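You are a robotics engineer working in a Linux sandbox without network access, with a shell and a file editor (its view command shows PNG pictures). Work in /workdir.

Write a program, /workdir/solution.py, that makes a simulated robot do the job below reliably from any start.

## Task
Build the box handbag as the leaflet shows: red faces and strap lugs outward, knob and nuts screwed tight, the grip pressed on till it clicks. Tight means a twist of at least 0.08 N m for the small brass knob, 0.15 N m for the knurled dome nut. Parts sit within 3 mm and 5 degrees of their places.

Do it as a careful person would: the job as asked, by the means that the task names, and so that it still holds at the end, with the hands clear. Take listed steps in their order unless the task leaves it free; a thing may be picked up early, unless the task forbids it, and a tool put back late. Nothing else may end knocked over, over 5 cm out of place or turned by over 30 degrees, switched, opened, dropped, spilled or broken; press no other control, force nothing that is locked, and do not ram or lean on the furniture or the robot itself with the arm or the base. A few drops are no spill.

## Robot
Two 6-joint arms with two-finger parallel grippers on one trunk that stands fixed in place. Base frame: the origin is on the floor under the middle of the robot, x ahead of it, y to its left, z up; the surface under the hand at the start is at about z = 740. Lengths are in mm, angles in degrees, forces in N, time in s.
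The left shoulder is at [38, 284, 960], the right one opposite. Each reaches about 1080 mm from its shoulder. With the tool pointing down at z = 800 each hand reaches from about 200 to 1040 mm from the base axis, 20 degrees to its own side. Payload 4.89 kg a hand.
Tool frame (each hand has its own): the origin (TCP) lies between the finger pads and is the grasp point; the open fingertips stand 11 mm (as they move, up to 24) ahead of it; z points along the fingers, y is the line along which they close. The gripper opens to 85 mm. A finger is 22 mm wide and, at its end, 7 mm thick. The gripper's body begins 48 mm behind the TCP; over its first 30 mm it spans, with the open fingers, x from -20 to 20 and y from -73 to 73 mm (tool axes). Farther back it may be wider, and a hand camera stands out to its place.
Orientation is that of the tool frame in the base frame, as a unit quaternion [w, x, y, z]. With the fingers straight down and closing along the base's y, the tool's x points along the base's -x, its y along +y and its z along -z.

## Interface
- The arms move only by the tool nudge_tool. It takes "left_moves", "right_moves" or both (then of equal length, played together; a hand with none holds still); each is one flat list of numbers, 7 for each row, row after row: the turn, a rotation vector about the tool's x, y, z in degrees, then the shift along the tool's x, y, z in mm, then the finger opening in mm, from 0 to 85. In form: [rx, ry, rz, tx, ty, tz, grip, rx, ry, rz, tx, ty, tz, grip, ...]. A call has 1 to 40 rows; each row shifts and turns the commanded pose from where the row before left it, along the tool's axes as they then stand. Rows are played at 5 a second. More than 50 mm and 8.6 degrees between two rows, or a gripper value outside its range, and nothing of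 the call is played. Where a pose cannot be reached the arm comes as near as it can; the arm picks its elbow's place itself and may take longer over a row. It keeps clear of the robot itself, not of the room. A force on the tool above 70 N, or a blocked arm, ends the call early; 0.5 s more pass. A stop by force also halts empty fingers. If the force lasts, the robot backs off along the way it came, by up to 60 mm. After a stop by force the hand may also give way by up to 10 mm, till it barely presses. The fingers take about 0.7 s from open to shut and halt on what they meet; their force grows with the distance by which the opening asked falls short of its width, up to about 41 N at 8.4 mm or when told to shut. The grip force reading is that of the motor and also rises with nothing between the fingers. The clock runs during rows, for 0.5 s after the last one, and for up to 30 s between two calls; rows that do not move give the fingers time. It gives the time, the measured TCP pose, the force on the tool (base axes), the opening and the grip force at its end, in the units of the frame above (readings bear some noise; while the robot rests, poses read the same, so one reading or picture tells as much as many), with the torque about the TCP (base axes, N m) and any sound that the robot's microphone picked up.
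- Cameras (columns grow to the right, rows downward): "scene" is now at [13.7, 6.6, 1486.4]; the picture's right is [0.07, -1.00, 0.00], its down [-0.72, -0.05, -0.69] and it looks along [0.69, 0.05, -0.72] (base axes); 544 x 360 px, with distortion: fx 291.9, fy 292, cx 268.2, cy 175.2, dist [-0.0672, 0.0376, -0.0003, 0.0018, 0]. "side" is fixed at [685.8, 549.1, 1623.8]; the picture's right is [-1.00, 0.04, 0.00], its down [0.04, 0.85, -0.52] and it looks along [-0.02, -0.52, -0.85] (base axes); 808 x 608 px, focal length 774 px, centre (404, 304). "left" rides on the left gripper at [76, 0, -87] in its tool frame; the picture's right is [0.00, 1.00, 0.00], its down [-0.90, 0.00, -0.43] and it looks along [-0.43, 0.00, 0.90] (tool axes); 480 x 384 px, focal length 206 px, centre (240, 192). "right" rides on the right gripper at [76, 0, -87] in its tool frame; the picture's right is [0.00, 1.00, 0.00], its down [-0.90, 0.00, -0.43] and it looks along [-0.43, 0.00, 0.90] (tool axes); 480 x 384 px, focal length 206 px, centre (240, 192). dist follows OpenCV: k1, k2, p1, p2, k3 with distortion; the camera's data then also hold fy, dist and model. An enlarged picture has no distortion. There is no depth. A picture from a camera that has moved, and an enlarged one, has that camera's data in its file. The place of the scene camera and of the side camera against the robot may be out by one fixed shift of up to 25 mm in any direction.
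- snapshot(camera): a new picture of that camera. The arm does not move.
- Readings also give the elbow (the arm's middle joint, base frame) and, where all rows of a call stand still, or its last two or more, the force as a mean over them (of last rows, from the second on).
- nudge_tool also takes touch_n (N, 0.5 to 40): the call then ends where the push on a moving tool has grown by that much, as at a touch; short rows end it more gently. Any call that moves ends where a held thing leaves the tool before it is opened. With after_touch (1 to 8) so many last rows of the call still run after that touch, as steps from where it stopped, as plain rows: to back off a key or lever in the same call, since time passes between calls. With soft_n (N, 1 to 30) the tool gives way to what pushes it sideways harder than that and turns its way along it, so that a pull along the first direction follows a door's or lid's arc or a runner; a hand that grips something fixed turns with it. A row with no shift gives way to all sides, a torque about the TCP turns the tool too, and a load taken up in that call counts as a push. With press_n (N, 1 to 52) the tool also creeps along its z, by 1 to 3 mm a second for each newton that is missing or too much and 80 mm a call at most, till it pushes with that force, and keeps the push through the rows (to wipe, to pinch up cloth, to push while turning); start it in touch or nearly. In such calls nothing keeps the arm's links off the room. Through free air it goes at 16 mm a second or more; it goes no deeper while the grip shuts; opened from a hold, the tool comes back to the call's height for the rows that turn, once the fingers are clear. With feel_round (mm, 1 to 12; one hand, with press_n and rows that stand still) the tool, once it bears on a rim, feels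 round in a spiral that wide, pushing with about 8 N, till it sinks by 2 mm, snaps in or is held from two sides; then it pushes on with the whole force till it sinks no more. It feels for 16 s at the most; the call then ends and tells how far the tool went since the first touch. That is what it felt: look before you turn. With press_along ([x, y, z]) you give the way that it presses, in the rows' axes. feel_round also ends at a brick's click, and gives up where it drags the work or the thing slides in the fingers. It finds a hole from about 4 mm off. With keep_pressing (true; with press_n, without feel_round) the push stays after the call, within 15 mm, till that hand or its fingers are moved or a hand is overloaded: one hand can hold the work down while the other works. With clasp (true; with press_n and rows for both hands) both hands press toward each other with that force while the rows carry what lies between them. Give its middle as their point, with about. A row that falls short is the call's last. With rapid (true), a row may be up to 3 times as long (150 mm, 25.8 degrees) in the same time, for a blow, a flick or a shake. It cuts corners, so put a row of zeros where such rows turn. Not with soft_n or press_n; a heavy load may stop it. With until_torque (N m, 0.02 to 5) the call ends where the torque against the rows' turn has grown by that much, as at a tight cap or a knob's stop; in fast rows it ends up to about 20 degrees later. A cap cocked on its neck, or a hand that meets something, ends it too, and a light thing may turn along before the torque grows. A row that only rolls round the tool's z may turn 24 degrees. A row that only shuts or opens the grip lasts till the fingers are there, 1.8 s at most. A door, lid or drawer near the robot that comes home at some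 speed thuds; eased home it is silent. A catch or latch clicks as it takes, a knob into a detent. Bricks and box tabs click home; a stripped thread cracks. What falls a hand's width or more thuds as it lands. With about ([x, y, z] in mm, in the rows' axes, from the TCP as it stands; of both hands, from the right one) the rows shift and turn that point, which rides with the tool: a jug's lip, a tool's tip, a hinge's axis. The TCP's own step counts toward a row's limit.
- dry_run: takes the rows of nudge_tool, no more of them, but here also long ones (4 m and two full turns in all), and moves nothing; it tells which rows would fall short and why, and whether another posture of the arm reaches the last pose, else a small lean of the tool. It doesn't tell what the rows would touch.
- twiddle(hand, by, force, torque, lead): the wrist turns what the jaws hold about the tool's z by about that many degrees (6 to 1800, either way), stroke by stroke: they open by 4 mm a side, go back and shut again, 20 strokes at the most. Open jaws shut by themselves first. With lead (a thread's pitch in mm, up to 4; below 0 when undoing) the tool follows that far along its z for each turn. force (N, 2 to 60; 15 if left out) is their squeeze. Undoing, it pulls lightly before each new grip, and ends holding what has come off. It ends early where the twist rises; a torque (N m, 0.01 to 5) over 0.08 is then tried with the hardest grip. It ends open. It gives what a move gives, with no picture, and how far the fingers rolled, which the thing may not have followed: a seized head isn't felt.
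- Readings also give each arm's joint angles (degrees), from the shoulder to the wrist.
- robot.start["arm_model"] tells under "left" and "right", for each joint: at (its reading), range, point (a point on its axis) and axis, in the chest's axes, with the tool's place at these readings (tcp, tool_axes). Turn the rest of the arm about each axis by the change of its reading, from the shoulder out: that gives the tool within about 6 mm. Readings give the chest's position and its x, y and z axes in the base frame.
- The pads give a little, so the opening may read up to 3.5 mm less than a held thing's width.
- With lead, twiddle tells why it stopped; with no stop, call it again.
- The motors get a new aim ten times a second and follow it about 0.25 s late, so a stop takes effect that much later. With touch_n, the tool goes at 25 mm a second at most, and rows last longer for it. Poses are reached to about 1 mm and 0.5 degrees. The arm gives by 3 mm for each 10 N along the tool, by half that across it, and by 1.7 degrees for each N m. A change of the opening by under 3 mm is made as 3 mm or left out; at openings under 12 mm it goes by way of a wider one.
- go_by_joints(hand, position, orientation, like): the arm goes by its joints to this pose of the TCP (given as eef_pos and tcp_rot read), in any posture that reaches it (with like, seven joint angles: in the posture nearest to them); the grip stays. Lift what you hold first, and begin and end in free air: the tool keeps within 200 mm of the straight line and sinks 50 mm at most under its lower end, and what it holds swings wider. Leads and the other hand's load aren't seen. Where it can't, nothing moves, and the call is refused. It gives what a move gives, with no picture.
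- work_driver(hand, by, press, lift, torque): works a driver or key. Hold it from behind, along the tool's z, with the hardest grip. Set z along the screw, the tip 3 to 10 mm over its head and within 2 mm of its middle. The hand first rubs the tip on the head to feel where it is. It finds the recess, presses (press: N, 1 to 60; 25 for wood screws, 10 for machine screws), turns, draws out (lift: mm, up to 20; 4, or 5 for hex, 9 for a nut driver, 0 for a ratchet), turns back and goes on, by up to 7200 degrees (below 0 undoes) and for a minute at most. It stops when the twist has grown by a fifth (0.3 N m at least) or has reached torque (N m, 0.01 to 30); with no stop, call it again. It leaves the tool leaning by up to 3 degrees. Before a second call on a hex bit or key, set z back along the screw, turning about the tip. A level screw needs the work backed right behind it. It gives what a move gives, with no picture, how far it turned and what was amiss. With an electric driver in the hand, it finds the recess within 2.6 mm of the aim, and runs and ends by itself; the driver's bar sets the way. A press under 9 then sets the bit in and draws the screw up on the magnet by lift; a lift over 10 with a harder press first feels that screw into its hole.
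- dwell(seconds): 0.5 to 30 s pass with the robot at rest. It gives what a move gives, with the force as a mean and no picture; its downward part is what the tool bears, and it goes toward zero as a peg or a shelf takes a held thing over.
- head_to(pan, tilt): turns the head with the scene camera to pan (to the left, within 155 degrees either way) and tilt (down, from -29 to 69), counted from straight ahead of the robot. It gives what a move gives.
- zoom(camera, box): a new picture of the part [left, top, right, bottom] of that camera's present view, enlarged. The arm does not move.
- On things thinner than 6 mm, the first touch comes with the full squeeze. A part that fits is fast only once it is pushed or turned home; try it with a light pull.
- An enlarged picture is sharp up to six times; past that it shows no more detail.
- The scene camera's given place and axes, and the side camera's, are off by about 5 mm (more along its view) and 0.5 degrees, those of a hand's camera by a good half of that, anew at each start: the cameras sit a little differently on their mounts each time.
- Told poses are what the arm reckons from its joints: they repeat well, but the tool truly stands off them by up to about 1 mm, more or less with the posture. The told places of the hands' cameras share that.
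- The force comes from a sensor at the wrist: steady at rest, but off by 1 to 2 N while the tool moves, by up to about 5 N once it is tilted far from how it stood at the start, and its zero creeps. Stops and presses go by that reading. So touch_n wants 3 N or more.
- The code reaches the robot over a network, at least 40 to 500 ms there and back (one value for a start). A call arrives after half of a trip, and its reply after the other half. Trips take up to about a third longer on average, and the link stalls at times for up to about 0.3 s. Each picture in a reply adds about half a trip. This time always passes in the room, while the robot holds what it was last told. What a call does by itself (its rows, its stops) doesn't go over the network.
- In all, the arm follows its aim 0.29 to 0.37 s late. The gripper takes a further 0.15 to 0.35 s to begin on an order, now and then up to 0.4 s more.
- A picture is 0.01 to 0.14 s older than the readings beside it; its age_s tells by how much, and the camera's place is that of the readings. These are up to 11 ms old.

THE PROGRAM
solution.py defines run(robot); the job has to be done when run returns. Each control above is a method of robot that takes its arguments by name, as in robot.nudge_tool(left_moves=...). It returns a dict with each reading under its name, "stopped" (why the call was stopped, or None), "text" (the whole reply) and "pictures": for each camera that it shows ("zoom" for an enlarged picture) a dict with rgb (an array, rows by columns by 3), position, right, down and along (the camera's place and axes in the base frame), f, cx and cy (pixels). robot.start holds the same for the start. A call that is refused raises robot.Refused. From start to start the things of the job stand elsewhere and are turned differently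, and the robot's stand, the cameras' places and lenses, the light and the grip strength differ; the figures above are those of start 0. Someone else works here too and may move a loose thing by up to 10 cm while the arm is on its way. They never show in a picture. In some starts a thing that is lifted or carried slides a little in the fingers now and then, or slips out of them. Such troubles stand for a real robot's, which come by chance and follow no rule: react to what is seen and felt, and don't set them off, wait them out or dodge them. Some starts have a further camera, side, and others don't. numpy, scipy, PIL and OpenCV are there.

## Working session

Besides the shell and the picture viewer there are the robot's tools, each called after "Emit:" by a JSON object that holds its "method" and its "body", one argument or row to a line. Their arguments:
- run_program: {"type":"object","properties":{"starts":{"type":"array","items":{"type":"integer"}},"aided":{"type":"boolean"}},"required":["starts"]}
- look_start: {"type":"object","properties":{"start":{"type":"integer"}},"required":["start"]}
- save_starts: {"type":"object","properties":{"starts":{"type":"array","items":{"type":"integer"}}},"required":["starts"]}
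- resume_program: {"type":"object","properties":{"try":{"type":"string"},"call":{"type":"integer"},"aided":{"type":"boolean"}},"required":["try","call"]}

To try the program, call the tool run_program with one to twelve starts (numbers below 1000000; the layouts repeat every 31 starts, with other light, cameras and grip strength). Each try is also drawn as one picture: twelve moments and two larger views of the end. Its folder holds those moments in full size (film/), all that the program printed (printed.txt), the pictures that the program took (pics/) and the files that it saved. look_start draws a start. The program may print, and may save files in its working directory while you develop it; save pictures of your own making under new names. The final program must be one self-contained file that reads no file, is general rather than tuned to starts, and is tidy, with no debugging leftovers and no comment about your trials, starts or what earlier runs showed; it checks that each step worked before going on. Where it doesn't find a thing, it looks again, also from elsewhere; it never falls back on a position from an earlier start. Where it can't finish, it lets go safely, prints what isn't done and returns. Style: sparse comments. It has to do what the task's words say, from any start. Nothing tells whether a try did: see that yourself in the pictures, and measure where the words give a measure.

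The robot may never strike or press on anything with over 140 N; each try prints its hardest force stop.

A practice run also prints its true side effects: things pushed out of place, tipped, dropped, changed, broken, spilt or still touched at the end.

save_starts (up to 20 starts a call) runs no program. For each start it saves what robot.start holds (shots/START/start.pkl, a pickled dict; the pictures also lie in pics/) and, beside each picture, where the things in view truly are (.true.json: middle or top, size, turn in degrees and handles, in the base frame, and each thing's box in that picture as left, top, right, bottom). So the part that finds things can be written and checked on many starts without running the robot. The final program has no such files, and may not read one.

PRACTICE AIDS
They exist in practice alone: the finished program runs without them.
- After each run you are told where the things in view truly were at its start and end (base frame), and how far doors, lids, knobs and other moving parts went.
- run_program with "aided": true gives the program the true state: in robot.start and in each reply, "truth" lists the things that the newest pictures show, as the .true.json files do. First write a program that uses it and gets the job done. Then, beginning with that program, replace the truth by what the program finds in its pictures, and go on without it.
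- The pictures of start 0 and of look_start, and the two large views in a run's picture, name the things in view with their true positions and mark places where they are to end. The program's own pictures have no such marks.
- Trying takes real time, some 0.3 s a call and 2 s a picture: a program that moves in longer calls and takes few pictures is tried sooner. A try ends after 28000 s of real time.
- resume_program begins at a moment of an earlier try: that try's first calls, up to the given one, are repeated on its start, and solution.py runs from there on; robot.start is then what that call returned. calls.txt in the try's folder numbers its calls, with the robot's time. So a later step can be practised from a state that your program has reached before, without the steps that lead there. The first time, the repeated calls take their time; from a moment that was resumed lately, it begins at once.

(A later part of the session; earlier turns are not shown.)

```bash
cd /workdir; cat dev/src/40_finding.py dev/src/50_arm.py
```

```text
# ---------------------------------------------------------------- finding things

def find_board(view):
    """A rough pose of the board: the bluish rectangle with warmer wood all round it."""
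    blueness = np.clip(np.log(view.tone[..., 2] / view.tone[..., 0]), -0.3, 0.3)
    blueness -= np.median(blueness)
    border = np.full((74, 160), -1, np.float32)
    border[4:-4, 4:-4], border[10:-10, 10:-10] = 0.75, 0
    border -= border.mean() * (border != 0) / (border != 0).mean()
    grid = 5.0 * np.stack([*np.meshgrid(np.arange(-180, 180), np.arange(-110, 110)), np.zeros((220, 360))], axis=-1)
    found = []
    for yaw in range(50, 131, 2):
        plane = frame((650, 0, TABLE_Z + BOARD_THICKNESS), (0, 0, yaw))
        flat = cv2.remap(blueness, view.project(apply(plane, grid))[0].astype(np.float32), None, cv2.INTER_LINEAR)
        _, score, _, (i, j) = cv2.minMaxLoc(cv2.matchTemplate(flat, border, cv2.TM_CCORR))
        found.append((score / (border > 0).sum(), plane @ frame(grid[j + 37, i + 80] - (2.5, 2.5, 0))))
    score, pose = max(found, key=lambda option: option[0])
    return [pose @ frame(turn=(0, 0, flip)) @ frame((0, -45, 0)) for flip in (0, 180)] if score > 0.05 else []


# Brightness, warmth and pinkness of the materials (log scale): their means, then their spreads.
SHADES, SPREADS = np.array([[(-0.25, -0.28, 0.02), (0.25, 0.035, 0.025)], [(0.12, 0.28, -0.02), (0.25, 0.04, 0.03)],
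                            [(-0.5, 0.33, 0.15), (0.42, 0.13, 0.04)], [(-0.45, 0.72, 0.72), (0.42, 0.16, 0.18)],
                            [(-0.05, 0.65, -0.31), (0.45, 0.16, 0.07)], [(-0.7, -0.07, 0.09), (0.42, 0.06, 0.04)],
                            [(0.55, -0.06, 0.06), (0.22, 0.06, 0.035)], [(-0.22, 0.125, -0.015), (0.3, 0.04, 0.03)]]).transpose(1, 0, 2)
SIDES = np.array([frame(turn=t) for t in ((0, 0, 0), (180, 0, 0), (90, 0, 0), (-90, 0, 0), (0, 90, 0), (0, -90, 0))])
FOUND = 0.7


class Sheet:
    """A view at half size, with the depth and the material that each pixel should show; no depth where that is unknown."""

    def __init__(self, view, known):
        self.view, self.size = view, view.size // 2
        small = cv2.resize(view.rgb, tuple(self.size.tolist()), interpolation=cv2.INTER_AREA)
        self.shades = np.float32(np.log(small + 12.0) @ np.array([(1 / 3, 1, 1), (1 / 3, 0, -2), (1 / 3, -1, 1)]))
        pixels = 2 * np.dstack(np.meshgrid(*map(np.arange, self.size))) + 0.5
        self.rays = np.float32(np.dstack([(pixels - view.centre) / view.f, np.ones(small.shape[:2])]) @ view.pose[:3, :3].T)
        self.depth, self.material = np.full(small.shape[:2], np.inf, np.float32), np.full(small.shape[:2], -1, np.int8)
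        for body in known + view.hands:
            self.draw(body)
        self.depth[self.material < 0] = 0

    def draw(self, body):
        back, blind = inv(body.pose), body in self.view.hands or body.kind == 'leaflet'
        for solid in body.shape.solids:
            pixels, scale = self.view.project(apply(body.pose, solid.points))
            behind = scale > self.view.f
            if behind.all():
                continue
            bounds = (pixels.min(axis=0) / 2 - 6, pixels.max(axis=0) / 2 + 6)
            low, high = ((0, 0), self.size) if behind.any() else np.clip(bounds, 0, self.size).astype(int)
            window = np.s_[low[1]:high[1], low[0]:high[0]]
            depth = solid.hit(apply(back, self.view.eye), apply(back, self.view.eye + self.rays[window]), 3.0 if blind else 0.3)
            nearer = depth < self.depth[window]
            self.depth[window][nearer] = 0 if blind else depth[nearer]
            self.material[window][nearer] = -1 if blind else solid.colour

    def gains(self, points, colours):
        """Which points show, and how much (-1 to 1) their pixels speak for these materials and against the expected ones."""
        pixels, scale = self.view.project(points)
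        i, j = np.moveaxis(np.clip(pixels / 2, 0, self.size - 1).astype(int), -1, 0)
        shown = self.view.inside(pixels) & (self.view.f / scale < self.depth[j, i] + 3)
        chance = self.chance[j, i, colours]
        usual = self.chance[j, i, self.material[j, i]] + 0.3 * (self.chance[j, i, MAT] + self.chance[j, i, PINE])
        return shown, (chance - usual) / (chance + usual + 1)


def hover(part, others):
    """How high a part is over what lies under it."""
    underside = part.shape.face[part.shape.normal @ part.pose[2, :3] < -0.5]
    points, eye, least = apply(part.pose, np.vstack([part.shape.corners, underside])), part.middle + 1e5 * Z, 99.0
    for body in others:
        if np.linalg.norm(body.middle - part.middle) < body.shape.radius + part.shape.radius + 20:
            back = inv(body.pose)
            for solid in body.shape.solids:
                heights = (solid.hit(apply(back, eye), apply(back, points), -0.5) - 1) * (eye[2] - points[:, 2]) - 0.5
                least = min(least, heights[heights > -6 - 9 * (body.kind == 'table')].min(initial=least))
    return least


def squared(part):
    """The plainest of a part's poses that look the same: top up, and a round part's x level or along the base's y."""
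    pose, middle = part.pose.copy(), frame(part.shape.middle)
    if pose[2, 2] < -0.3 and part.kind in INVERTIBLE or pose[2, 2] < -0.8 and part.kind == 'end':
        pose = pose @ middle @ frame(turn=(180, 0, 0)) @ inv(middle)
    if part.kind in ROUND:
        axis = pose[:3, 2].copy()
        x = unit(np.cross(axis, Z) if abs(axis[2]) < 0.87 else Y - axis * axis[1])
        pose[:3, :3] = np.array([x, np.cross(axis, x), axis]).T
    return pose


def settle(part, views, others, search=0, reaches=(3, 2, 1.2, 0.7, 0.4)):
    """Fits a part to pictures, flat on what bears it if that agrees; returns how likely it lies so."""
    agree = fit([part], views, others, search, reaches)
    axes = np.vstack([squared(part)[:3, :3].T, -squared(part)[:3, :3].T])
    up = axes[axes[:, 2].argmax()]
    flat = part.at(tipped(part.pose, up, Z, part.middle))
    if angle(up, Z) < 25 and abs(height := hover(flat, others)) < 8:
        flat.pose = raised(flat.pose, -height)
        racked = part.kind in PANELS and abs(flat.pose[2, 2]) > 0.9
        axes = frame(flat.middle * (1, 1, 0) + (0, 0, flat.corners[:, 2].min()), turn_of(flat.pose) * racked)
        score = fit([flat], views, others, 0, reaches[1:], spread=(3, 3, 0, 3 * racked, 0, 3), axes=axes)
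        if score > agree - 0.12 - 0.1 * racked:
            part.pose = flat.pose
            return score + 0.06 + 0.04 * (flat.pose[2, 2] > 0.9)
    return agree - 0.02 * np.clip(abs(hover(part, others)) - 1, 0, 10)


def look_alikes(part, kinds):
    """Bodies of these kinds in the place of a part, each way up and round."""
    middle = part.pose @ frame(part.shape.middle)
    turns = [(0, 0, 0), (180, 0, 0)] + [(0, 180, 0), (0, 0, 180)] * (part.kind not in ROUND + REVERSIBLE)
    turns += [(90, 0, 0), (-90, 0, 0)] * (part.kind in ROUND + ('grip',)) + [(0, 90, 0), (0, -90, 0)] * (part.kind in ROUND)
    return [Body(kind, middle @ frame(turn=turn) @ frame(-shape_of(kind).middle)) for kind in kinds for turn in turns]


class Finder:
    """Finds things in views as the poses at which their colours explain what the known things do not."""

    def __init__(self, views, known):
        self.views, self.known = views, list(known)
        self.sheets, self.random = [Sheet(view, self.known) for view in views], np.random.default_rng()
        for camera in {view.camera for view in views}:
            sheets = [sheet for sheet in self.sheets if sheet.view.camera == camera]
            cast = np.median(np.vstack([s.shades[s.material == m][::7] - SHADES[m] for s in sheets for m in (MAT, PINE)]), axis=0)
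            for sheet in sheets:
                off = (((sheet.shades - cast)[..., None, :] - SHADES) / SPREADS) ** 2
                sheet.chance = np.float32(np.exp(-0.5 * off.sum(axis=-1)) * 0.05 / SPREADS.prod(axis=1))

    def add(self, body):
        self.known.append(body)
        for sheet in self.sheets:
            sheet.draw(body)

    def rate(self, shape, poses, count=400, behind=()):
        """For poses: the mean gain over what shows of the shape, and how much shows, summed over the views."""
        turn = poses[:, :3, :3].transpose(0, 2, 1)
        points, normals = shape.face[:count] @ turn + poses[:, None, :3, 3], shape.normal[:count] @ turn
        gained, seen = np.zeros((2, len(poses)))
        for sheet in self.sheets:
            pixels, scale = sheet.view.project(points.mean(axis=1))
            near = sheet.view.inside(pixels, -shape.radius * np.minimum(scale, 5)[:, None])
            if near.any():
                facing = np.maximum(np.einsum('nkd,nd->nk', normals[near], unit(sheet.view.eye - points[near].mean(axis=1))), 0)
                shown, gain = sheet.gains(points[near], shape.colour[:count])
                for body in behind:
                    shown &= ~body.hides(sheet.view.eye, points[near].reshape(-1, 3), 1).reshape(shown.shape)
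                gained[near] += (facing * shown * gain).mean(axis=1)
                seen[near] += (facing * shown).mean(axis=1)
        return gained, seen

    def guesses(self, shape, count):
        """Random poses that bring a point of the shape onto a pixel of its colour that nothing explains."""
        eyes, rays, colours = [], [], []
        for sheet, colour in itertools.product(self.sheets, np.unique(shape.colour)):
            usual = np.take_along_axis(sheet.chance, sheet.material[..., None], axis=2)[..., 0]
            odd = (sheet.chance[..., colour] > 2 + 2 * usual) & (sheet.depth > 0)
            found = sheet.rays[cv2.erode(odd.astype(np.uint8), np.ones((2, 2))) > 0]
            rays.append(found)
            eyes.append(np.broadcast_to(sheet.view.eye, found.shape))
            colours.append(np.full(len(found), colour))
        eyes, rays, colours = map(np.concatenate, (eyes, rays, colours))
        if not len(rays):
            return np.zeros((0, 4, 4))
        sample = self.random.integers(len(shape.face), size=count)
        pick = self.random.integers(len(rays), size=count)
        for colour in np.unique(colours):
            alike = shape.colour[sample] == colour
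            pick[alike] = self.random.choice(np.flatnonzero(colours == colour), alike.sum())
        poses = SIDES[self.random.choice(6, count, p=[0.5] + [0.1] * 5)]
        poses[:, :3, :3] = Rotation.from_rotvec(self.random.uniform(0, 7, (count, 1)) * Z).as_matrix() @ poses[:, :3, :3]
        ground = TABLE_Z + self.random.choice([0, 0, 9, 9, 9, 17, 21, 115], count)
        anchor = np.einsum('nij,nj->ni', poses[:, :3, :3], shape.face[sample])
        height = ground + anchor[:, 2] - (poses[:, 2, :3] @ shape.corners.T).min(axis=1)
        poses[:, :3, 3] = eyes[pick] + rays[pick] * ((height - eyes[pick, 2]) / rays[pick, 2])[:, None] - anchor
        return poses

    def improve(self, shape, poses, reach, rounds=8):
        """Jiggles poses in ever smaller steps toward a higher gain; returns them, the best first."""
        for k in np.linspace(1, 0.12, rounds) ** 1.5:
            steps = self.random.normal(size=(len(poses), 40, 6)) * (1, 1, 0.4, 0.6, 0.6, 1) * k * reach
            steps *= self.random.random(steps.shape) < 0.5
            steps[:, 0] = 0
            trials = np.repeat(poses[:, None], 40, axis=1).reshape(-1, 4, 4)
            middle, steps = trials[:, :3, :3] @ shape.middle + trials[:, :3, 3], steps.reshape(-1, 6)
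            trials[:, :3, :3] = Rotation.from_rotvec(steps[:, 3:] * 1.5 / shape.radius).as_matrix() @ trials[:, :3, :3]
            trials[:, :3, 3] = middle + steps[:, :3] - trials[:, :3, :3] @ shape.middle
            score = self.score(shape, trials, int(60 / np.sqrt(k))).reshape(-1, 40)
            poses = trials.reshape(-1, 40, 4, 4)[np.arange(len(poses)), score.argmax(axis=1)]
        return poses[np.argsort(-self.score(shape, poses, 400))]

    def score(self, shape, poses, count):
        gained, seen = self.rate(shape, poses, count)
        return gained / np.sqrt(seen + 1)

    def search(self, shape):
        """Likely poses, the best first."""
        poses = self.guesses(shape, 5000)
        if not len(poses):
            return poses
        poses, kept = poses[np.argsort(-self.score(shape, poses, 50))], []
        middles = poses[:, :3, :3] @ shape.middle + poses[:, :3, 3]
        for i in range(len(poses)):
            if len(kept) < 20 and (np.linalg.norm(middles[kept] - middles[i], axis=1) < shape.radius).sum() < 5:
                kept.append(i)
        return self.improve(shape, poses[kept], 3 + shape.radius / 8)

    def leaflet(self, board):
        """The leaflet, which stands on the table behind the board."""
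        places = itertools.product(range(-400, 401, 20), range(-400, -110, 15), range(-130, -49, 5))
        poses = np.array([board @ frame((x, y, -BOARD_THICKNESS), (0, 0, yaw)) for x, y, yaw in places])
        leaflet = Body('leaflet', poses[self.score(shape_of('leaflet'), poses, 150).argmax()])
        fit([leaflet], self.views, self.known, search=20, reaches=(10, 6, 4, 2), spread=(20, 20, 0, 0, 0, 5))
        return leaflet

    def judge(self, part, neighbours=()):
        """Settles a part; returns how well its edges and its colours then agree with the views."""
        views = [v for v in self.views if v.inside(v.project(part.middle)[0], -part.shape.radius)]
        agree = settle(part, views, self.known + list(neighbours), 6 * (part.shape.radius > 40), (3, 1.8, 1.1, 0.7))
        gained, seen = self.rate(part.shape, part.pose[None], behind=neighbours)
        return (agree + 0.5 * gained[0] / (seen[0] + 0.1)) * min(1, 0.4 + gained[0] / 0.4)

    def hidden(self, part):
        return self.rate(part.shape, part.pose[None])[1][0] < 0.25

    def find(self, kinds, hints=()):
        """A part of the first kind, or of the others, which look like it; None if none shows."""
        shape, places = shape_of(kinds[0]), []
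        for pose in self.search(shape):
            if all(gap(pose @ frame(shape.middle), T @ frame(shape.middle))[0] > shape.radius / 2 for T in places):
                places.append(pose)
        parts = [Body(kinds[0], pose) for pose in (*places[:4], *hints)]
        if not parts:
            return None
        part = max(parts, key=self.judge)
        parts = look_alikes(part, kinds)
        parts += [b.at(self.improve(b.shape, b.pose[None], 3 + shape.radius / 12)[0]) for b in parts]
        score, part = max(((self.judge(b), b) for b in parts), key=lambda option: option[0])
        return part if score > FOUND else None

    def racked(self, kinds, board):
        """The panels of these kinds that stand in the rack."""
        slots = [board @ frame((RACK_X, y, 0)) for y in RACK_YS]
        best = [(0, Body('pocket', slot)) for slot in slots]
        for _ in range(2):
            options = []
            for k, slot in enumerate(slots):
                neighbours = [b for i, (_, b) in enumerate(best) if b and i != k]
                panels = [[Body(kind, slot @ frame(turn=(0, 0, yaw))) for yaw in (0, 180)] for kind in kinds]
                options.append([max(((self.judge(b, neighbours), b) for b in pair), key=lambda o: o[0]) for pair in panels])
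                options[-1] += [(FOUND, None)] * 3
            best = max(([row[i] for row, i in zip(options, order)] for order in itertools.permutations(range(len(kinds) + 3), 3)),
                       key=lambda choice: sum(score for score, _ in choice))
        return [b for _, b in best if b]
# ---------------------------------------------------------------- the arms

DOWN = frame(turn=(0, 180, 0))


class Trouble(Exception):
    """A step did not go as it should."""


class Rethink(Exception):
    """A close look showed that a part lies otherwise than the plan assumed."""


def pointing(at, yaw=0.0, lean=(0, 0, 0)):
    """Tool pose with the fingers down, turned about the vertical and then leaned about its own axes."""
    return frame(at, (0, 0, yaw)) @ DOWN @ frame(turn=lean)


def aim(picture, points, margin):
    """Zoom box of a camera round the points, as far as they are in its view."""
    local = apply(inv(picture['pose']), points)
    local = local[local[:, 2] > 20]
    size = np.array(picture['size'], float)
    if not len(local):
        return [0, 0, int(size[0]), int(size[1])]
    pixels, pad = local[:, :2] / local[:, 2:] * picture['f'] + picture['centre'], margin * picture['f'] / local[:, 2:]
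    low, high = np.clip((pixels - pad).min(axis=0), 0, size), np.clip((pixels + pad).max(axis=0), 0, size)
    half = size / 2 * np.clip(((high - low) / size).max(), 1 / 6, 1)
    middle = np.clip((low + high) / 2, half, size - half)
    return [int(round(v)) for v in (*(middle - half), *(middle + half))]


def lens(picture):
    return {'pose': camera_pose(picture), 'f': picture['f'], 'centre': (picture['cx'], picture['cy']),
            'size': picture['rgb'].shape[1::-1]}


class Arm:
    def __init__(self, robot, name):
        self.robot, self.name = robot, name
        self.side = 1 if name == 'left' else -1
        start, model = robot.start, robot.start['arm_model'][name]
        chest = frame(start['chest position'])
        chest[:3, :3] = np.array(start['chest axes']).T
        self.moving = [i for i, (low, high) in enumerate(model['range']) if high > low]
        self.zero, self.range = np.array(model['at'])[self.moving], np.array(model['range'])[self.moving]
        self.pivots = apply(chest, model['point'])[self.moving]
        self.axes = unit(np.array(model['axis'])[self.moving] @ chest[:3, :3].T)
        tool = frame(model['tcp'])
        tool[:3, :3] = np.array(model['tool_axes']).T
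        self.tool_at_zero = rigid(chest @ tool)
        self.load = self.hold = self.grasp = None
        self.read(start)
        self.pose[:3, :3] = self.tool_at_zero[:3, :3]
        self.lens = lens(start['pictures'][name])
        self.mount, self.fix = inv(self.pose) @ self.lens['pose'], np.eye(4)
        self.asked, self.aim = 85.0, self.pose

    def read(self, reply):
        w, x, y, z = reply[self.name + '_tcp_rot']
        self.pose = frame(reply[self.name + '_eef_pos'], Rotation.from_quat([x, y, z, w]).as_rotvec(degrees=True))
        self.joints = np.array(reply[self.name + '_joint angles'])[self.moving]
        self.opening = reply[self.name + '_width']
        self.force = np.array(reply[self.name + '_wrist_force'])
        self.torque = np.array(reply[self.name + '_wrist_torque'])
        self.stopped, self.said = reply['stopped'], reply['text']
        if self.load:
            self.load.pose = self.pose @ self.hold

    def forward(self, joints):
        """Tool pose, and a point on and the direction of each joint's axis."""
        turns = Rotation.from_rotvec(self.axes * (joints - self.zero)[:, None], degrees=True).as_matrix()
        T, pivots, axes = np.eye(4), [], []
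        for pivot, axis, turn in zip(self.pivots, self.axes, turns):
            pivots.append(T[:3, :3] @ pivot + T[:3, 3])
            axes.append(T[:3, :3] @ axis)
            step = np.eye(4)
            step[:3, :3], step[:3, 3] = turn, pivot - turn @ pivot
            T = T @ step
        return T @ self.tool_at_zero, np.array(pivots), np.array(axes)

    def solve(self, goal, seed=None):
        """Joint angles for a pose in the arm's usual posture, or None where it is not well within reach."""
        joints = np.array(self.zero if seed is None else seed, float)
        for _ in range(40):
            T, pivots, axes = self.forward(joints)
            roll = turn_of(inv(T) @ goal)[2]
            if abs(roll) > 20:
                joints[5] += roll * np.sign(axes[5] @ T[:3, 2])
                continue
            error = np.r_[goal[:3, 3] - T[:3, 3], 300 * np.radians(turn_of(goal @ inv(T)))]
            if np.abs(error).max() < 0.3:
                joints[5] = (joints[5] + 180) % 360 - 180
                room = np.minimum(joints - self.range[:, 0], self.range[:, 1] - joints)
                return joints if (room > (3, 3, 10, 3, 3, 3)).all() and 20 < joints[4] < 160 else None
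            J = np.r_[np.cross(axes, T[:3, 3] - pivots).T, 300 * axes.T]
            step = np.degrees(np.linalg.solve(J.T @ J + 30 * np.eye(6), J.T @ error))
            joints += step / max(1, np.abs(step).max() / 20)
            joints[2] = max(joints[2], 4)
        return None

    def links(self, joints):
        """Points along the middle of the forearm and wrist."""
        pivots = self.forward(joints)[1]
        return np.vstack([np.linspace(a, b, n) for a, b, n in zip(pivots[2:], pivots[3:], (8, 3, 3))])

    def roll_between(self, start, goal):
        """The roll from one pose to another, the way round that the last joint allows."""
        ends = [self.solve(T, self.joints) for T in (start, goal)] if gap(start, goal)[1] > 8 else [None]
        if any(end is None for end in ends):
            return 0.0
        return (ends[1][5] - ends[0][5]) * np.sign(self.axes[5] @ self.tool_at_zero[:3, 2])

    def between(self, start, goal, step, turn):
        """Poses along the straight way."""
        roll = self.roll_between(start, goal)
        swing, shift = turn_of(inv(start) @ goal @ frame(turn=(0, 0, -roll))), goal[:3, 3] - start[:3, 3]
        count = int(np.ceil(max(np.linalg.norm(shift) / step, np.linalg.norm(swing + roll * Z) / turn, 1)))
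        return [frame(t * shift) @ start @ frame(turn=t * swing) @ frame(turn=t * roll * Z)
                for t in np.arange(1, count + 1) / count]

    def play(self, steps, **options):
        """Plays steps given in the tool's frame; True unless something stopped them.

        `aim` follows the commanded pose, which the arm meets only to some tenths of a millimetre."""
        for k in range(0, len(steps), 40):
            rows = [float(v) for step in steps[k:k + 40] for v in (*turn_of(step), *step[:3, 3], self.asked)]
            self.read(self.robot.nudge_tool(**{self.name + '_moves': rows}, **options))
            self.aim = reduce(np.matmul, steps[k:k + 40], self.aim)
            distance, turn = gap(self.aim, self.pose)
            self.aim = self.pose if self.stopped or distance > 1.5 or turn > 0.6 else rigid(0.6 * self.aim + 0.4 * self.pose)
            if self.load and self.opening < self.grasp.width - 3.4:
                part, self.load.lost, self.load = self.load, True, None
                raise Trouble(f'the {part.kind} slipped out of the fingers')
            if self.stopped:
                return False
        return True

    def move(self, *goals, step=40.0, turn=7.5, rest=2, **options):
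        poses = [self.aim]
        for goal in goals:
            poses += self.between(poses[-1], goal, step, turn)
        return self.play([inv(a) @ b for a, b in zip(poses, poses[1:])] + [np.eye(4)] * rest, **options)

    def go(self, *goals, step=40.0):
        """Moves through free air and makes sure that it arrived."""
        for _ in range(3):
            if not self.move(*goals, step=step):
                raise Trouble(f'the {self.name} hand was stopped on its way')
            distance, turn = gap(self.pose, goals[-1])
            if distance < 2 and turn < 0.8:
                return
            goals = goals[-1:]
        raise Trouble(f'the {self.name} hand did not get where it should')

    def roll_to(self, goal):
        """Goes to a pose that differs from the present one by little but a roll."""
        roll = self.roll_between(self.aim, goal)
        count = max(1, int(np.ceil(abs(roll) / 20)))
        self.play([frame(turn=(0, 0, roll / count))] * count)
        self.move(goal, step=3)

    def fingers(self, opening):
        self.asked = float(np.clip(opening, 0, 85))
        self.play([np.eye(4)] * 3)

    def hand(self):
        return gripper(self.pose, self.opening)

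    def bulk(self):
        return [self.hand()] + [Body('link', frame(point)) for point in self.links(self.joints)[::2]]

    def zoom(self, window):
        picture = self.robot.zoom(camera=self.name, box=window)['pictures']['zoom']
        self.pose = rigid(camera_pose(picture) @ inv(self.mount))
        return View(picture, self.name, self.fix, [self.hand()])

    def look(self, points, margin=10.0):
        return self.zoom(aim({**self.lens, 'pose': self.pose @ self.mount @ self.fix}, points, margin))

    def sweep(self):
        """All that the camera sees beside the gripper, in four enlarged pictures."""
        width, height = self.lens['size']
        return [self.zoom([x, y, x + width // 2, y + height // 2]) for y in (0, height // 3) for x in (0, width // 2)]


class Head:
    def __init__(self, robot):
        self.robot, self.lens, self.fix = robot, lens(robot.start['pictures']['scene']), np.eye(4)

    def turn(self, pan, tilt):
        self.robot.head_to(pan=pan, tilt=tilt)
        self.lens = lens(self.robot.snapshot(camera='scene')['pictures']['scene'])

    def zoom(self, window, hands=()):
        return View(self.robot.zoom(camera='scene', box=window)['pictures']['zoom'], 'scene', self.fix, hands)

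    def look(self, points, margin=10.0, hands=()):
        return self.zoom(aim({**self.lens, 'pose': self.lens['pose'] @ self.fix}, points, margin), hands)
```

```bash
cd /workdir; cat dev/src/20_shapes.py dev/src/30_vision.py; cat dev/dbg.py dev/brief.sh
```

```text
# ---------------------------------------------------------------- the kit
# Parts have their origin on their underside and x along the bag, as they sit in it.

MAT, PINE, WALNUT, RED, BRASS, BLACK, WHITE, CREAM = range(8)
TABLE_Z, BOARD_THICKNESS = 740.0, 9.0
ROD_X, ROD_TOP = 88.0, 133.0
RACK_X, RACK_YS = 250.0, (25.0, -25.0, -75.0)
ROUND, SCREWED, PANELS = ('collar', 'knob', 'nut'), ('knob', 'nut'), ('divider', 'badge', 'pocket')
REVERSIBLE, FASTENED = ('divider', 'rim', 'top', 'handle', 'grip'), ('knob', 'nut', 'grip')
INVERTIBLE = ('divider', 'rim', 'lug', 'collar')


def bore(radius, z0, z1, x=0.0):
    return [(stack((circle(radius, x, n=16), z1)), Z), (stack((circle(radius, x, n=16), z0)), -Z)]


def seam(length, width, face):
    """Both edges of a rectangle of stitches, in the xy plane of the frame `face`."""
    return [(apply(face, stack((outline(length + d, width + d), 0))), face[:3, 2]) for d in (-1.1, 1.1)]


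def block(length, width, height, x, y):
    side, top = outline(length, width, 0, x, y), outline(length - 1, width - 1, 0, x, y)
    return Solid(stack((side, 0), (side, height - 1), (top, height - 0.2)), PINE, creases=False)


def fittings_shape():
    """The jig, the rack and the rests on the board."""
    solids = []
    for s in (-1, 1):
        solids += [block(140, 13, 12, 0, 37 * s), block(13, 40, 12, 106 * s, 0), block(8, 64, 8, -250 + 80 * s, -70),
                   block(8, 20, 8, 70 * s, 120), block(8, 20, 8, 90 * s, 120)]
        solids += [block(19, 9.5, 17, RACK_X + 52 * s, y + d) for y in RACK_YS for d in (-7.3, 7.3)]
    return Shape(solids, step=4)


def board_shape():
    """The origin lies under the middle of the bag."""
    plate = Solid(prism(outline(760, 330, y=45), -BOARD_THICKNESS, 0), MAT, creases=False)
    label = Solid(box((-362, -280), (180, 199), (-1, 0.1)), WHITE, seen=False)
    return Shape([plate, label] + shape_of('fittings').solids, [(stack((outline(752, 322, y=45), 0)), Z)], step=4)


def base_shape():
    step = stack((outline(155.2, 56), 16), (outline(155.2, 56), 20), (outline(152.4, 53.2), 21.4))
    return Shape([Solid(slab(196, 58, 4, 16.4, 2), WALNUT, seen=False), Solid(step, WALNUT, seen=False)]
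                 + [Solid(lathe([(2.95, 16), (2.95, ROD_TOP - 2)], x), BRASS, creases=False) for x in (-ROD_X, ROD_X)], step=2)


def tips_shape():
    """The ends of the two rods: the sharpest marks of where the bag stands."""
    cone = [(3, ROD_TOP - 3), (3, ROD_TOP - 1.7), (2, ROD_TOP)]
    return Shape([Solid(lathe(cone, x), BRASS, creases=False) for x in (-ROD_X, ROD_X)],
                 [(stack((circle(2, x), ROD_TOP)), Z) for x in (-ROD_X, ROD_X)], step=0.5, weight=12)


def end_shape():
    solids = [Solid(prism(outline(15.3, 58, 2, 2.15), 0, 82), WALNUT), Solid(box((9.8, 10.2), (-22, 22), (6.4, 75.6)), RED)]
    for width, y in ((5.5, -26.25), (16, -10.5), (16, 10.5), (5.5, 26.25)):
        rib, tip = outline(4.5, width, 0, -7.75, y), outline(2.9, width - 1.6, 0, -7.75, y)
        solids.append(Solid(stack((rib, 0), (rib, 80), (tip, 82)), WALNUT))
    return Shape(solids, bore(3.5, 0, 82) + seam(62, 38, frame((10.2, 0, 41), (0, 90, 0))))


def divider_shape():
    return Shape([Solid(box((-82, 82), (-2, 2), (0, 68)), CREAM)], step=2)


def panel_shape(patch, colour):
    """Its red face, with the seam and the badge or pocket, looks along y."""
    def upright(shape, y, z):
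        return np.c_[shape[:, 0], np.full(len(shape), y), shape[:, 1] + z]

    shape, z = patch
    return Shape([Solid(box((-82, 82), (-2, 2), (0, 76)), RED),
                  Solid(box((-81.5, 81.5), (-2.05, -2), (0.5, 75.5)), CREAM, seen=False),
                  Solid(np.vstack([upright(shape, y, z) for y in (2, 2.4)]), colour, seen=False)],
                 [(upright(shape, 2.45, z), Y)] + seam(144, 64, frame((0, 2, 38), (-90, 0, 0))), step=2)


def badge_shape():
    return panel_shape((circle(1) * (16.5, 11.5), 51), BRASS)


def pocket_shape():
    return panel_shape((outline(72, 40), 33), RED)


def rim_shape():
    window = outline(132.5, 34)
    marks = [(stack((window, 8)), Z), (stack((window, 0)), -Z)] + bore(3.5, 0, 8, -ROD_X) + bore(3.5, 0, 8, ROD_X)
    return Shape([Solid(prism(outline(196, 58, 3), 0, 8), WALNUT)], marks, [prism(window, -1, 9)], step=2)


def top_shape():
    return Shape([Solid(slab(144, 46, 5, 11, 1.5), RED, creases=False),
                  Solid(prism(outline(131, 32.5), 0, 5), CREAM, seen=False),
                  Solid(lathe([(2.5, 11), (2.5, 16.6), (1.65, 18)]), BRASS, creases=False)],
                 [(stack((circle(1.65), 18)), Z)] + seam(137, 38.2, frame((0, 0, 11))), step=1)


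def lug_shape():
    slot = outline(9.2, 14, 0, 20.5)
    return Shape([Solid(prism(outline(38.7, 22, 4, 10.65), 0, 4), WHITE)],
                 [(stack((slot, 4)), Z), (stack((slot, 0)), -Z)] + bore(3.5, 0, 4),
                 [prism(slot, -1, 5), prism(circle(3.5), -1, 5)], step=1)


def handle_shape():
    path = [(48.3, 4)] + [(32.3 + 16 * np.cos(t), 40.3 + 16 * np.sin(t)) for t in np.linspace(0, np.pi / 2, 4)]
    solids, marks = [Solid(tube((-32.3, 0, 56.3), (32.3, 0, 56.3), 3.9), BRASS, creases=False)], []
    for s in (-1, 1):
        solids += [Solid(tube((s * a[0], 0, a[1]), (s * b[0], 0, b[1]), 3.9), BRASS, creases=False)
                   for a, b in zip(path, path[1:])]
        solids.append(Solid(prism(outline(55.4, 20, 5, s * 70.3), 0, 4), BRASS))
        marks += bore(3.7, 0, 4, s * ROD_X)
    return Shape(solids, marks)


def grip_shape():
    back = stack((outline(56, 18, 2), 11.3), (outline(56, 18, 2), 14), (outline(55, 17, 1.5), 15.4), (outline(52, 14, 0.5), 16))
    lips = [stack((outline(56, 2.5, y=y), 0), (outline(56, 4.75, y=y), 0.8), (outline(56, 4.75, y=y), 11.3))
            for y in (-6.6, 6.6)]
    return Shape([Solid(p, BLACK, creases=False) for p in [back] + lips], [(stack((outline(51, 1), 16)), Z)], step=1)


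def nut_shape():
    dome = [(0.8 + 9.75 * np.cos(t), 11 + 8 * np.sin(t)) for t in np.linspace(0, np.pi / 2, 6)]
    return Shape([Solid(lathe([(10.55, 0)] + dome), BRASS, creases=False)], bore(3.5, 0, 19)[1:], step=1)


def knob_shape():
    return Shape([Solid(lathe([(9, 0), (9, 12), (6.1, 16)]), BRASS)], bore(2.5, 0, 16)[1:], step=1)


def collar_shape():
    profile = [(8.25, 0), (9.05, 0.8), (9.05, 9.2), (8.25, 10)]
    return Shape([Solid(lathe(profile), BLACK, creases=False)], bore(4.6, 0, 10), step=1)


def table_shape():
    """The table, in the board's frame."""
    return Shape([Solid(box((-660, 660), (-500, 250), (-60, -BOARD_THICKNESS)), PINE, seen=False)], step=20)


def walls_shape():
    """The walls beside and behind the table, in the board's frame."""
    pieces = [box((680, 800), (-600, 700), (-60, 800)), box((-700, 800), (-640, -520), (-60, 800))]
    return Shape([Solid(p, WHITE, seen=False) for p in pieces])


def leaflet_shape():
    """The leaflet's card, leaning back along x from its lower edge."""
    return Shape([Solid(apply(frame(turn=(0, 30, 0)), box((0, 2), (-212, 212), (0, 305))), WHITE),
                  Solid(box((3, 200), (-212, 212), (0, 2)), WHITE, seen=False)], step=8)


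def link_shape():
    ball = [(62 * np.cos(t), 62 * np.sin(t)) for t in np.radians((-70, -25, 25, 70))]
    return Shape([Solid(stack(*[(circle(r, n=8), z) for r, z in ball]), WHITE, seen=False)])


@lru_cache(None)
def shape_of(kind):
    return globals()[kind + '_shape']()


def fingertip(opening):
    """How far the pads grip ahead of the TCP."""
    return np.sqrt(60 ** 2 - (opening / 2 - 5) ** 2) - 36.8


@lru_cache(None)
def gripper_shape(opening):
    half, tip = opening / 2, fingertip(opening)
    pieces = [box((-20, 20), (-38, 38), (-80, -48)), prism(circle(39, n=12), -230, -72),
              box((35, 99), (-18, 18), (-125, -80)), box((-62, -35), (-16, 16), (-125, -80))]
    for s in (-1, 1):
        pieces += [np.vstack([box((-11, 11), (s * half, s * (half + 7.5)), (tip,)),
                              box((-11, 11), (s * half, s * (half + 14)), (tip - 38,))]),
                   np.vstack([box((-14, 14), (s * (half + 1), s * (half + 18)), (tip - 36,)),
                              box((-20, 20), (s * (half + 1), s * (half + 32)), (tip - 46,)),
                              box((-20, 20), (s * 8, s * min(half + 54, 74)), (-80, -92))])]
    return Shape([Solid(p, BLACK, seen=False) for p in pieces])


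def pads_shape():
    """The ends of the wide open fingers, as the hand's camera sees them."""
    side = outline(22.7, 50, 6.3, 0, -14)
    side[:, 1] = np.maximum(side[:, 1], -26.6)
    return Shape([Solid(np.vstack([np.insert(side, 1, s * y, axis=1) for y in (42.96, 49.09)]), BLACK, creases=False)
                  for s in (-1, 1)], step=1, weight=10)


def gripper(pose, opening):
    return Body('gripper', pose, gripper_shape(int(round(opening))))


# ---------------------------------------------------------------- pictures

class View:
    """An enlarged picture. `fix` is the correction of its camera's told pose; `hands` are the grippers in it."""

    def __init__(self, picture, camera, fix=np.eye(4), hands=()):
        self.camera, self.fix, self.hands = camera, fix, list(hands)
        self.told = camera_pose(picture)
        self.f, self.centre = picture['f'], np.array([picture['cx'], picture['cy']]) - 0.5
        self.rgb = picture['rgb']
        self.size = np.array(self.rgb.shape[1::-1])
        self.tone = cv2.GaussianBlur(np.sqrt(self.rgb.astype(np.float32) + 4) * 16, (0, 0), 0.8)
        self.classes = None

    @property
    def pose(self):
        return self.told @ self.fix

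    @property
    def eye(self):
        return self.pose[:3, 3]

    def project(self, points):
        """Pixels and pixels per mm."""
        local = apply(inv(self.pose), points)
        scale = self.f / np.maximum(local[..., 2], 1e-3)
        return local[..., :2] * scale[..., None] + self.centre, scale

    def inside(self, pixels, margin=0):
        return ((pixels >= margin) & (pixels <= self.size - 1 - margin)).all(axis=-1)

    def ground(self, pixels, z):
        rays = np.c_[(np.atleast_2d(pixels) - self.centre) / self.f, np.ones(np.size(pixels) // 2)] @ self.pose[:3, :3].T
        return self.eye + rays * ((z - self.eye[2]) / rays[:, 2:])

    def unhidden(self, body, points, others):
        """Which points on a body's surface show in the picture."""
        free, ray = self.inside(self.project(points)[0], 3), body.middle - self.eye
        others = [body] + [b for b in others if b is not body] + self.hands * (body.kind != 'pads')
        middles = np.array([b.middle for b in others]) - self.eye
        aside = np.linalg.norm(middles - np.clip(middles @ ray / (ray @ ray), 0, 1)[:, None] * ray, axis=1)
        for other, distance in zip(others, aside):
            if distance < body.shape.radius + other.shape.radius and free.any():
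                free[free] = ~other.hides(self.eye, points[free], 0.6 if other in self.hands else -0.15)
        return free

    def edges(self, body, others):
        """Indices of the body's edge samples that show."""
        shape = body.shape
        sight = unit(apply(inv(body.pose), self.eye) - shape.edge)
        a, b = (sight * shape.left).sum(axis=1), (sight * shape.right).sum(axis=1)
        shown = ((a > 0) != (b > 0)) | (shape.sharp & (np.minimum(a, b) > 0.1))
        index = np.flatnonzero(shown & (np.abs((sight * shape.tangent).sum(axis=1)) < 0.97))
        return index[self.unhidden(body, apply(body.pose, shape.edge[index]), others)]

    def trace(self, body, index):
        points = apply(body.pose, body.shape.edge[index])
        pixels, scale = self.project(points)
        along = unit(self.project(points + 0.1 * body.shape.tangent[index] @ body.pose[:3, :3].T)[0] - pixels)
        return points, pixels, scale, along, along[:, ::-1] * [1, -1]

    def slide(self, body, index, reach):
        """Like match, but all the edge samples shift together to where the most edges lie."""
        points, pixels, scale, _, across = self.trace(body, index)
        stride = max(1.0, reach * scale.mean() / 12)
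        smooth = cv2.GaussianBlur(self.tone, (0, 0), 0.5 * stride)
        slopes = [cv2.Sobel(smooth, cv2.CV_32F, *d, scale=stride / 4) for d in ((1, 0), (0, 1))]
        steps = np.arange(-12, 13) * reach * scale.mean() / 12
        shifts = np.array(list(itertools.product(steps, steps)))
        some = slice(None, None, 1 + len(index) // 300)
        places = (pixels[some, None] + shifts).astype(np.float32)
        slope = sum(cv2.remap(s, places, None, cv2.INTER_LINEAR) * across[some, k, None, None] for k, s in enumerate(slopes))
        slope = (slope ** 2).sum(axis=2)
        score = body.shape.length[index][some] @ (slope / (slope + 20.0 ** 2))
        best = shifts[(score * (1 - 0.1 * (shifts ** 2).sum(axis=1) / steps[0] ** 2)).argmax()]
        return points, across, across @ best / scale, np.ones(len(index)), np.full(len(index), 2.0)

    def match(self, body, index, reach):
        """For edge samples: their direction across in the picture, and how far (mm) the likeliest edge lies that way."""
        points, pixels, scale, along, across = self.trace(body, index)
        span = max(reach * scale.mean(), 1.2)
        stride = max(1.0, span / 8)
        steps = np.arange(-np.ceil(2 * span / stride) - 2, np.ceil(2 * span / stride) + 3) * stride
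        line = pixels[:, None] + steps[:, None] * across[:, None]
        profile = sum(cv2.remap(self.tone, (line + k * along[:, None]).astype(np.float32), None, cv2.INTER_LINEAR,
                                borderMode=cv2.BORDER_REPLICATE) for k in (-2, 0, 2)) / 3
        slope = np.linalg.norm(profile[:, 2:] - profile[:, :-2], axis=2)
        before, peak, after = slope[:, :-2], slope[:, 1:-1], slope[:, 2:]
        where = steps[2:-2] + stride * 0.5 * (after - before) / np.maximum(2 * peak - before - after, 1e-3)
        strength = np.where((peak >= before) & (peak > after), peak ** 2 / (peak ** 2 + 12.0 ** 2), 0)
        best = (strength * peak ** 0.3 * np.exp(-0.5 * (where / span) ** 2)).argmax(axis=1)
        rows = np.arange(len(index))
        strength = strength[rows, best]
        return points, across, np.where(strength > 0, where[rows, best], 0) / scale, strength, span / scale


def camera_pose(picture):
    T = frame(picture['position'])
    T[:3, :3] = Rotation.from_matrix(np.array([picture['right'], picture['down'], picture['along']]).T).as_matrix()
    return T


def twist_rows(push, points, T):
    """How shifts (mm) and turns (degrees) of frame T, in its own axes, move points along the directions `push`."""
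    return np.c_[push @ T[:3, :3], np.radians(np.cross(points - T[:3, 3], push)) @ T[:3, :3]]


FREE = (30, 30, 30, 20, 20, 20)


def fit(bodies, views, others=(), search=0, reaches=(3, 2, 1.2, 0.7, 0.4), spread=FREE, axes=None, cameras=None, pads=False):
    """Moves bodies as one till their edges lie on those in the views; returns the share of edges that agree.

    It first searches `search` mm round, then matches edges within `reaches`.
    `spread` is how far they may be off (mm, degrees) in the frame `axes`, else in the base's axes about their middle.
    `cameras` names the cameras whose mounts are fitted too, each with its spread; with `pads`, also to the open fingers."""
    cameras = cameras or {}
    scene = list(others) + [b for b in bodies if b not in others]
    prior = 1 / (np.concatenate([spread, *cameras.values()]) + 1e-4) ** 2
    moved = np.zeros(len(prior))
    agree = total = 0.0
    stages = [(View.slide, search), (View.slide, search / 2)] * bool(search) + [(View.match, r) for r in reaches]
    looked = np.inf
    for measure, reach in stages:
        if np.abs(moved - looked).max() > 0.7:
            pairs = [(body, view) for view in views for body in bodies + [Body('pads', view.hands[0].pose) for _ in range(pads)]]
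            shown, looked = [(body, view, view.edges(body, scene)) for body, view in pairs], moved.copy()
        for _ in range(2 if measure is View.match else 1):
            H, g = np.diag(prior), -prior * moved
            agree = total = 0.0
            pivot = frame(bodies[0].middle) if axes is None else axes
            for body, view, index in shown:
                if len(index) < 8:
                    continue
                points, across, off, strength, span = measure(view, body, index, reach)
                local = apply(inv(view.pose), points)
                push = np.c_[across, -(across * local[:, :2]).sum(axis=1) / local[:, 2]] @ view.pose[:3, :3].T
                J = np.hstack([twist_rows(push, points, pivot) * (body in bodies)]
                              + [twist_rows(push, points, view.pose) * -float(name == view.camera) for name in cameras])
                length = body.shape.length[index]
                weight = 0.25 * length * strength / (span ** 2 * 0.35 + off ** 2)
                H, g = H + J.T @ (J * weight[:, None]), g + J.T @ (weight * off)
                agree += (length * np.minimum(1, 2 * strength) * np.exp(-0.5 * (off / span) ** 2)).sum()
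                total += length.sum()
            step = np.linalg.solve(H, g)
            moved += step
            motion, *mounts = [frame(s[:3], s[3:]) for s in step.reshape(-1, 6)]
            for body in bodies:
                body.pose = rigid(pivot @ motion @ inv(pivot) @ body.pose)
            for name, mount in zip(cameras, mounts):
                for view in views:
                    if view.camera == name:
                        view.fix = view.fix @ mount
    return agree / (total + 10)


import pickle, time, traceback, builtins
np.set_printoptions(suppress=True, precision=2, linewidth=250)
LOG = open('log.txt', 'w'); T0 = time.time(); SAID = []
class Spy:
    def __init__(self, robot):
        self.z, self.r, self.start, self.n, self.clock, self.truth = int('zoom' in robot.start.get('pictures', {})), robot, robot.start, 0, 0, []
        self.Refused = robot.Refused
        self.seen = {}; self.note(robot.start)
    def note(self, out):
        for t in out.get('truth', []): self.seen[t['name'], tuple(np.round(np.array(t['centre']) / 4))] = t
    def __getattr__(self, name):
        def call(**k):
            out = getattr(self.r, name)(**k)
            self.n += 1
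            self.z += name == 'zoom'
            self.clock = out.get('clock', self.clock)
            if 'truth' in out: self.truth = out['truth']; self.note(out)
            if name not in ('zoom', 'snapshot'):
                h = k.get('hand') or ('left' if 'left_moves' in k else 'right')
                mv = k.get(h + '_moves', [])
                opts = {a: b for a, b in k.items() if not a.endswith('_moves') and a != 'hand'}
                extra = [l for l in out['text'].split('\n') if not l.startswith(('left_', 'right_', 'clock', 'chest', 'head pan', 'left joints', 'right joints'))]
                log(' ', name[:5], h[0], len(mv) // 7, opts or '', out[h + '_eef_pos'], 'F', out[h + '_wrist_force'], 'T', out[h + '_wrist_torque'], 'w', out[h + '_width'], 'j', out[h + '_joint angles'][-1], ' '.join(extra)[:400])
            return out
        return call
SPY = None
def log(*a):
    builtins.print(f'[{SPY.n} {SPY.clock:.0f} w{time.time() - T0:.0f} c{time.process_time():.0f}]' if SPY else '', *a, file=LOG, flush=True)
def print(*a):
    log('SAY', *a); builtins.print(f'[{SPY.n}]', *a); SAID.append(str(a[0]))
    if len(SAID) > 18 or SAID.count(SAID[-1]) > 3 and 'slipped' not in SAID[-1] or SPY.clock > 4500: raise RuntimeError('debug cap')
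def six(T): return np.r_[T[:3, 3], turn_of(T)]
FITS, STATES = [], {}
_view = View.__init__
def _init(self, *a, **k):
    _view(self, *a, **k); self.n = SPY.z
View.__init__ = _init
def packb(b): return (b.kind, b.pose.copy(), 2 * np.abs(b.shape.solids[4].points[:, 1]).min() if b.kind == 'gripper' else 0)
def packv(v): return dict(n=v.n, told=v.told, f=v.f, centre=v.centre, camera=v.camera, fix=v.fix.copy(), hands=[packb(h) for h in v.hands])
def record(who, bodies, views, others, before, r, k={}):
    FITS.append(dict(who=who, n=SPY.n, before=before, views=[packv(v) for v in views], others=[packb(b) for b in others if b not in bodies and b.kind != 'walls'], k=k,
                     after=[packb(b) for b in bodies], agree=r, fixes=[v.fix.copy() for v in views]))
    ax = k.get('axes'); B, A = before[0][1], bodies[0].pose
    ax = frame(apply(B, bodies[0].shape.middle)) if ax is None else ax
    log(f'FIT{len(FITS) - 1}', who, bodies[0].kind, round(r, 2), 'moved', six(inv(ax) @ A @ inv(B) @ ax), 'mid', bodies[0].middle, 'tilt', round(angle(A[:3, 2], Z)))
def caller():
    return [f.name for f in traceback.extract_stack(limit=5)[:-2] if f.name[0] != '<'][-1]
_fit, _settle = fit, settle
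def fit(bodies, views, others=(), *a, **k):
    who, before = caller(), [packb(b) for b in bodies]
    r = _fit(bodies, views, others, *a, **k)
    if who not in ('settle', 'refit', 'swing'): record(who, bodies, views, others, before, r, k)
    return r
def settle(part, views, others, *a, **k):
    who, before = caller(), [packb(part)]
    r = _settle(part, views, others, *a, **k)
    if who != 'judge': record(who, [part], views, others, before, r)
    return r
NAMES = {'walnut bag end': 'end', 'badge leather panel': 'badge', 'pocket leather panel': 'pocket', 'cream divider': 'divider', 'walnut bag rim': 'rim', 'leather bag top': 'top', 'strap lug': 'lug', 'black collar': 'collar', 'brass bag handle': 'handle', 'small brass knob': 'knob', 'black leather grip': 'grip', 'knurled dome nut': 'nut'}
def from_truth(t):
    kind = NAMES[t['name']]
    yaw = t['yaw'] + (180 if kind in ('badge', 'pocket') else 0)
    if kind in ROUND: yaw = 0
    return Body(kind, frame(t['centre'], (0, 0, yaw)) @ frame(-shape_of(kind).middle))
def save():
    pickle.dump(FITS, open('fits.pkl', 'wb')); pickle.dump(STATES, open('states.pkl', 'wb'))
def state(job):
    return dict(board=job.board.pose, base=job.base.pose, leaflet=job.leaflet.pose, loose=[(b.kind, b.pose) for b in job.loose], built=[(s.pose, s.body and s.body.pose) for s in job.seats],
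                fix=[a.fix for a in job.arms], head=job.head.fix, asked=[a.asked for a in job.arms])
def truths(kind): return [(t['centre'], t['yaw'], t['tilt']) for t in SPY.truth if NAMES.get(t['name']) == kind]
def traced(name):
    f = getattr(Job, name)
    def g(self, *a, **k):
        if name in ('take', 'put_down', 'hand_over', 'mount', 'push'): log('DO', name, a[0].name, *[x.kind if hasattr(x, 'kind') else six(x.pose if hasattr(x, 'pose') else x).round() if hasattr(x, 'pose') or np.ndim(x) == 2 else x for x in a[1:]])
        if name in ('advance', 'survey') and self.leaflet and not any(arm.load for arm in self.arms):
            STATES[SPY.n] = state(self); log('STEP', a[0].kind if name == 'advance' else 'survey'); save()
        if name == 'take_stock': FITS.append(dict(who='stock', n=SPY.n, views=[packv(v) for v in a[0].views], others=[packb(b) for b in a[0].known], before=[packb(b) for b in self.loose])); mine = FITS[-1]; t0 = time.time()
        r = f(self, *a, **k)
        if name == 'take_stock':
            mine.update(after=[packb(b) for b in self.loose], fixes=[v.fix for v in a[0].views], agree=0)
            log(f'STOCK FIT{len(FITS) - 1}', f'{time.time() - t0:.0f}s missing', self.missing(), ' '.join(f'{b.kind}{b.middle.round().astype(int).tolist()}t{angle(b.pose[:3, 2], Z):.0f}' for b in self.loose).replace(', ', ','))
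        elif name == 'measure_hold':
            log(name, round(r, 2), 'hold', six(a[0].hold @ a[0].grasp.pose))
            if FITS: FITS.append(dict(FITS[-1], who='hold', after=[packb(a[0].load)], agree=r))
        elif name in ('seated', 'inspect'): log(name, r, 'TRUTH', truths(a[1].kind))
        elif name == 'swing': log(name, round(r[0], 1), r[1], 'TRUTH', truths('lug'))
        elif name in ('rescue', 'straighten'): log(name, bool(r))
        elif r is not None: log(name, np.round(r, 2))
        return r
    setattr(Job, name, g)
for name in ('measure_hold', 'lower', 'take', 'put_down', 'hand_over', 'mount', 'advance', 'survey', 'take_stock', 'seated', 'inspect', 'swing', 'straighten', 'twist', 'rescue', 'push'): traced(name)

def restore(robot, run, call):
    S = pickle.load(open(f'/workdir/runs/{run}/states.pkl', 'rb'))[call]
    robot.start = pickle.load(open(f'/workdir/runs/{run}/start.pkl', 'rb'))
    robot.n = call
    def find_bag(job):
        job.set_board(S['board'])
        job.base, job.leaflet = [Body(k, S[k]) for k in ('base', 'leaflet')]
        job.loose = [Body(*b) for b in S['loose']]
        for s, (pose, at) in zip(job.seats, S['built']):
            s.pose, s.body = pose, None if at is None else Body(s.kind, at)
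        job.head.fix = S['head']
        r = robot.dwell(seconds=0.5)
        for a, fix, asked in zip(job.arms, S['fix'], S['asked']):
            a.fix, a.asked = fix, asked
            a.read(r); a.aim = a.pose
        return 'resume'
    Job.find_bag, survey = find_bag, Job.survey
    Job.survey = lambda self, views=(): survey(self) if views != 'resume' or RESUME[2:] else None
DROPS, _mount = [], Job.mount
def mount(self, arm, seat, pose):
    for k, (kind, share) in enumerate(DROPS):
        if kind == seat.kind:
            del DROPS[k]
            seat.pose = pose
            over = raised(self.place_of(seat), seat.entry + 22) @ inv(arm.hold)
            self.carry(arm, frame(share) @ over)
            log('SAY practice drop', kind); arm.fingers(arm.grasp.width + 14)
            arm.load.lost, arm.load = True, None
            raise Trouble(f'the {kind} slipped (practice)')
    _mount(self, arm, seat, pose)
Job.mount = mount
def which(start):
    for s in PRACTICE:
        try: other = pickle.load(open(f'/workdir/shots/{s}/start.pkl', 'rb'))
        except OSError: continue
        if np.allclose(other['right_eef_pos'] + other['left_eef_pos'], start['right_eef_pos'] + start['left_eef_pos'], atol=0.5): return s
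_run = run
def run(robot):
    global SPY
    SPY = Spy(robot)
    if RESUME: restore(SPY, *RESUME[:2])
    DROPS.extend(PRACTICE.get(which(SPY.start), [])); log('DROPS', DROPS)
    pickle.dump(SPY.start, open('start.pkl', 'wb'))
    try: _run(SPY)
    except Exception as e: builtins.print(SPY.n, repr(e)); log(traceback.format_exc())
    save()
PRACTICE = {7: [('divider', (-60, 40, 0))], 9: [('badge', (-45, 0, 0))], 11: [('handle', (-60, -30, 0))], 12: [('top', (45, 0, 0))], 14: [('pocket', (50, 60, 0)), ('handle', (-45, 0, 0))], 15: [('end', (-45, 0, 0)), ('grip', (-45, 0, 0))]}
RESUME = None
#!/bin/bash
# brief.sh RUN [width]: short log, runs of 'lower' joined
python3 - "$@" <<'P'
import sys,glob,re
f=glob.glob(f'/workdir/runs/{sys.argv[1]}/log.txt')[0]; W=int(sys.argv[2]) if len(sys.argv)>2 else 400
out=[]
for l in open(f):
    m=re.match(r'\[(\d+) (\d+)[^\]]*\] (\S+) ?(.*)',l.rstrip())
    if not m:
        if 'Error' in l or 'File' in l: out.append(l.rstrip())
        continue
    n,t,tag,rest=m.groups(); rest=re.sub(r' +',' ',rest)
    if tag=='STEP': out.append(f'[{n} {t}] {rest}:')
    elif tag=='DO': out[-1]+=' '+' '.join(rest.split()[:2]).replace(' left','L').replace(' right','R')
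    elif tag=='lower': out[-1]+=f' v{float(rest):.1f}'
    elif tag=='measure_hold': out[-1]+=' h'+rest.split()[0]+'('+','.join(f'{float(x):.1f}' for x in re.findall(r'-?\d+\.\d*',rest.split('[')[1])[:5:1]).replace('-0.0','0').replace('0.0','0')+')'
    elif tag in('inspect','seated'): out[-1]+=f' {tag[0]}:{rest.split()[0][0]}'+('' if rest.startswith('True') else rest.split('TRUTH')[1].replace('.0','').replace(' ',''))
    elif tag=='twist': out[-1]+=f' t{float(rest):.1f}'
    elif tag=='swing': out[-1]+=' y'+rest.split()[0]
    elif tag in('straighten','rescue'): out[-1]+=' '+tag.upper()
    elif tag=='SAY': out.append(f'[{n} {t}] !! {rest}')
    elif tag=='STOCK': out.append(f'[{n} {t}] STOCK {rest}')
for o in out: print(o[:W])
P
```

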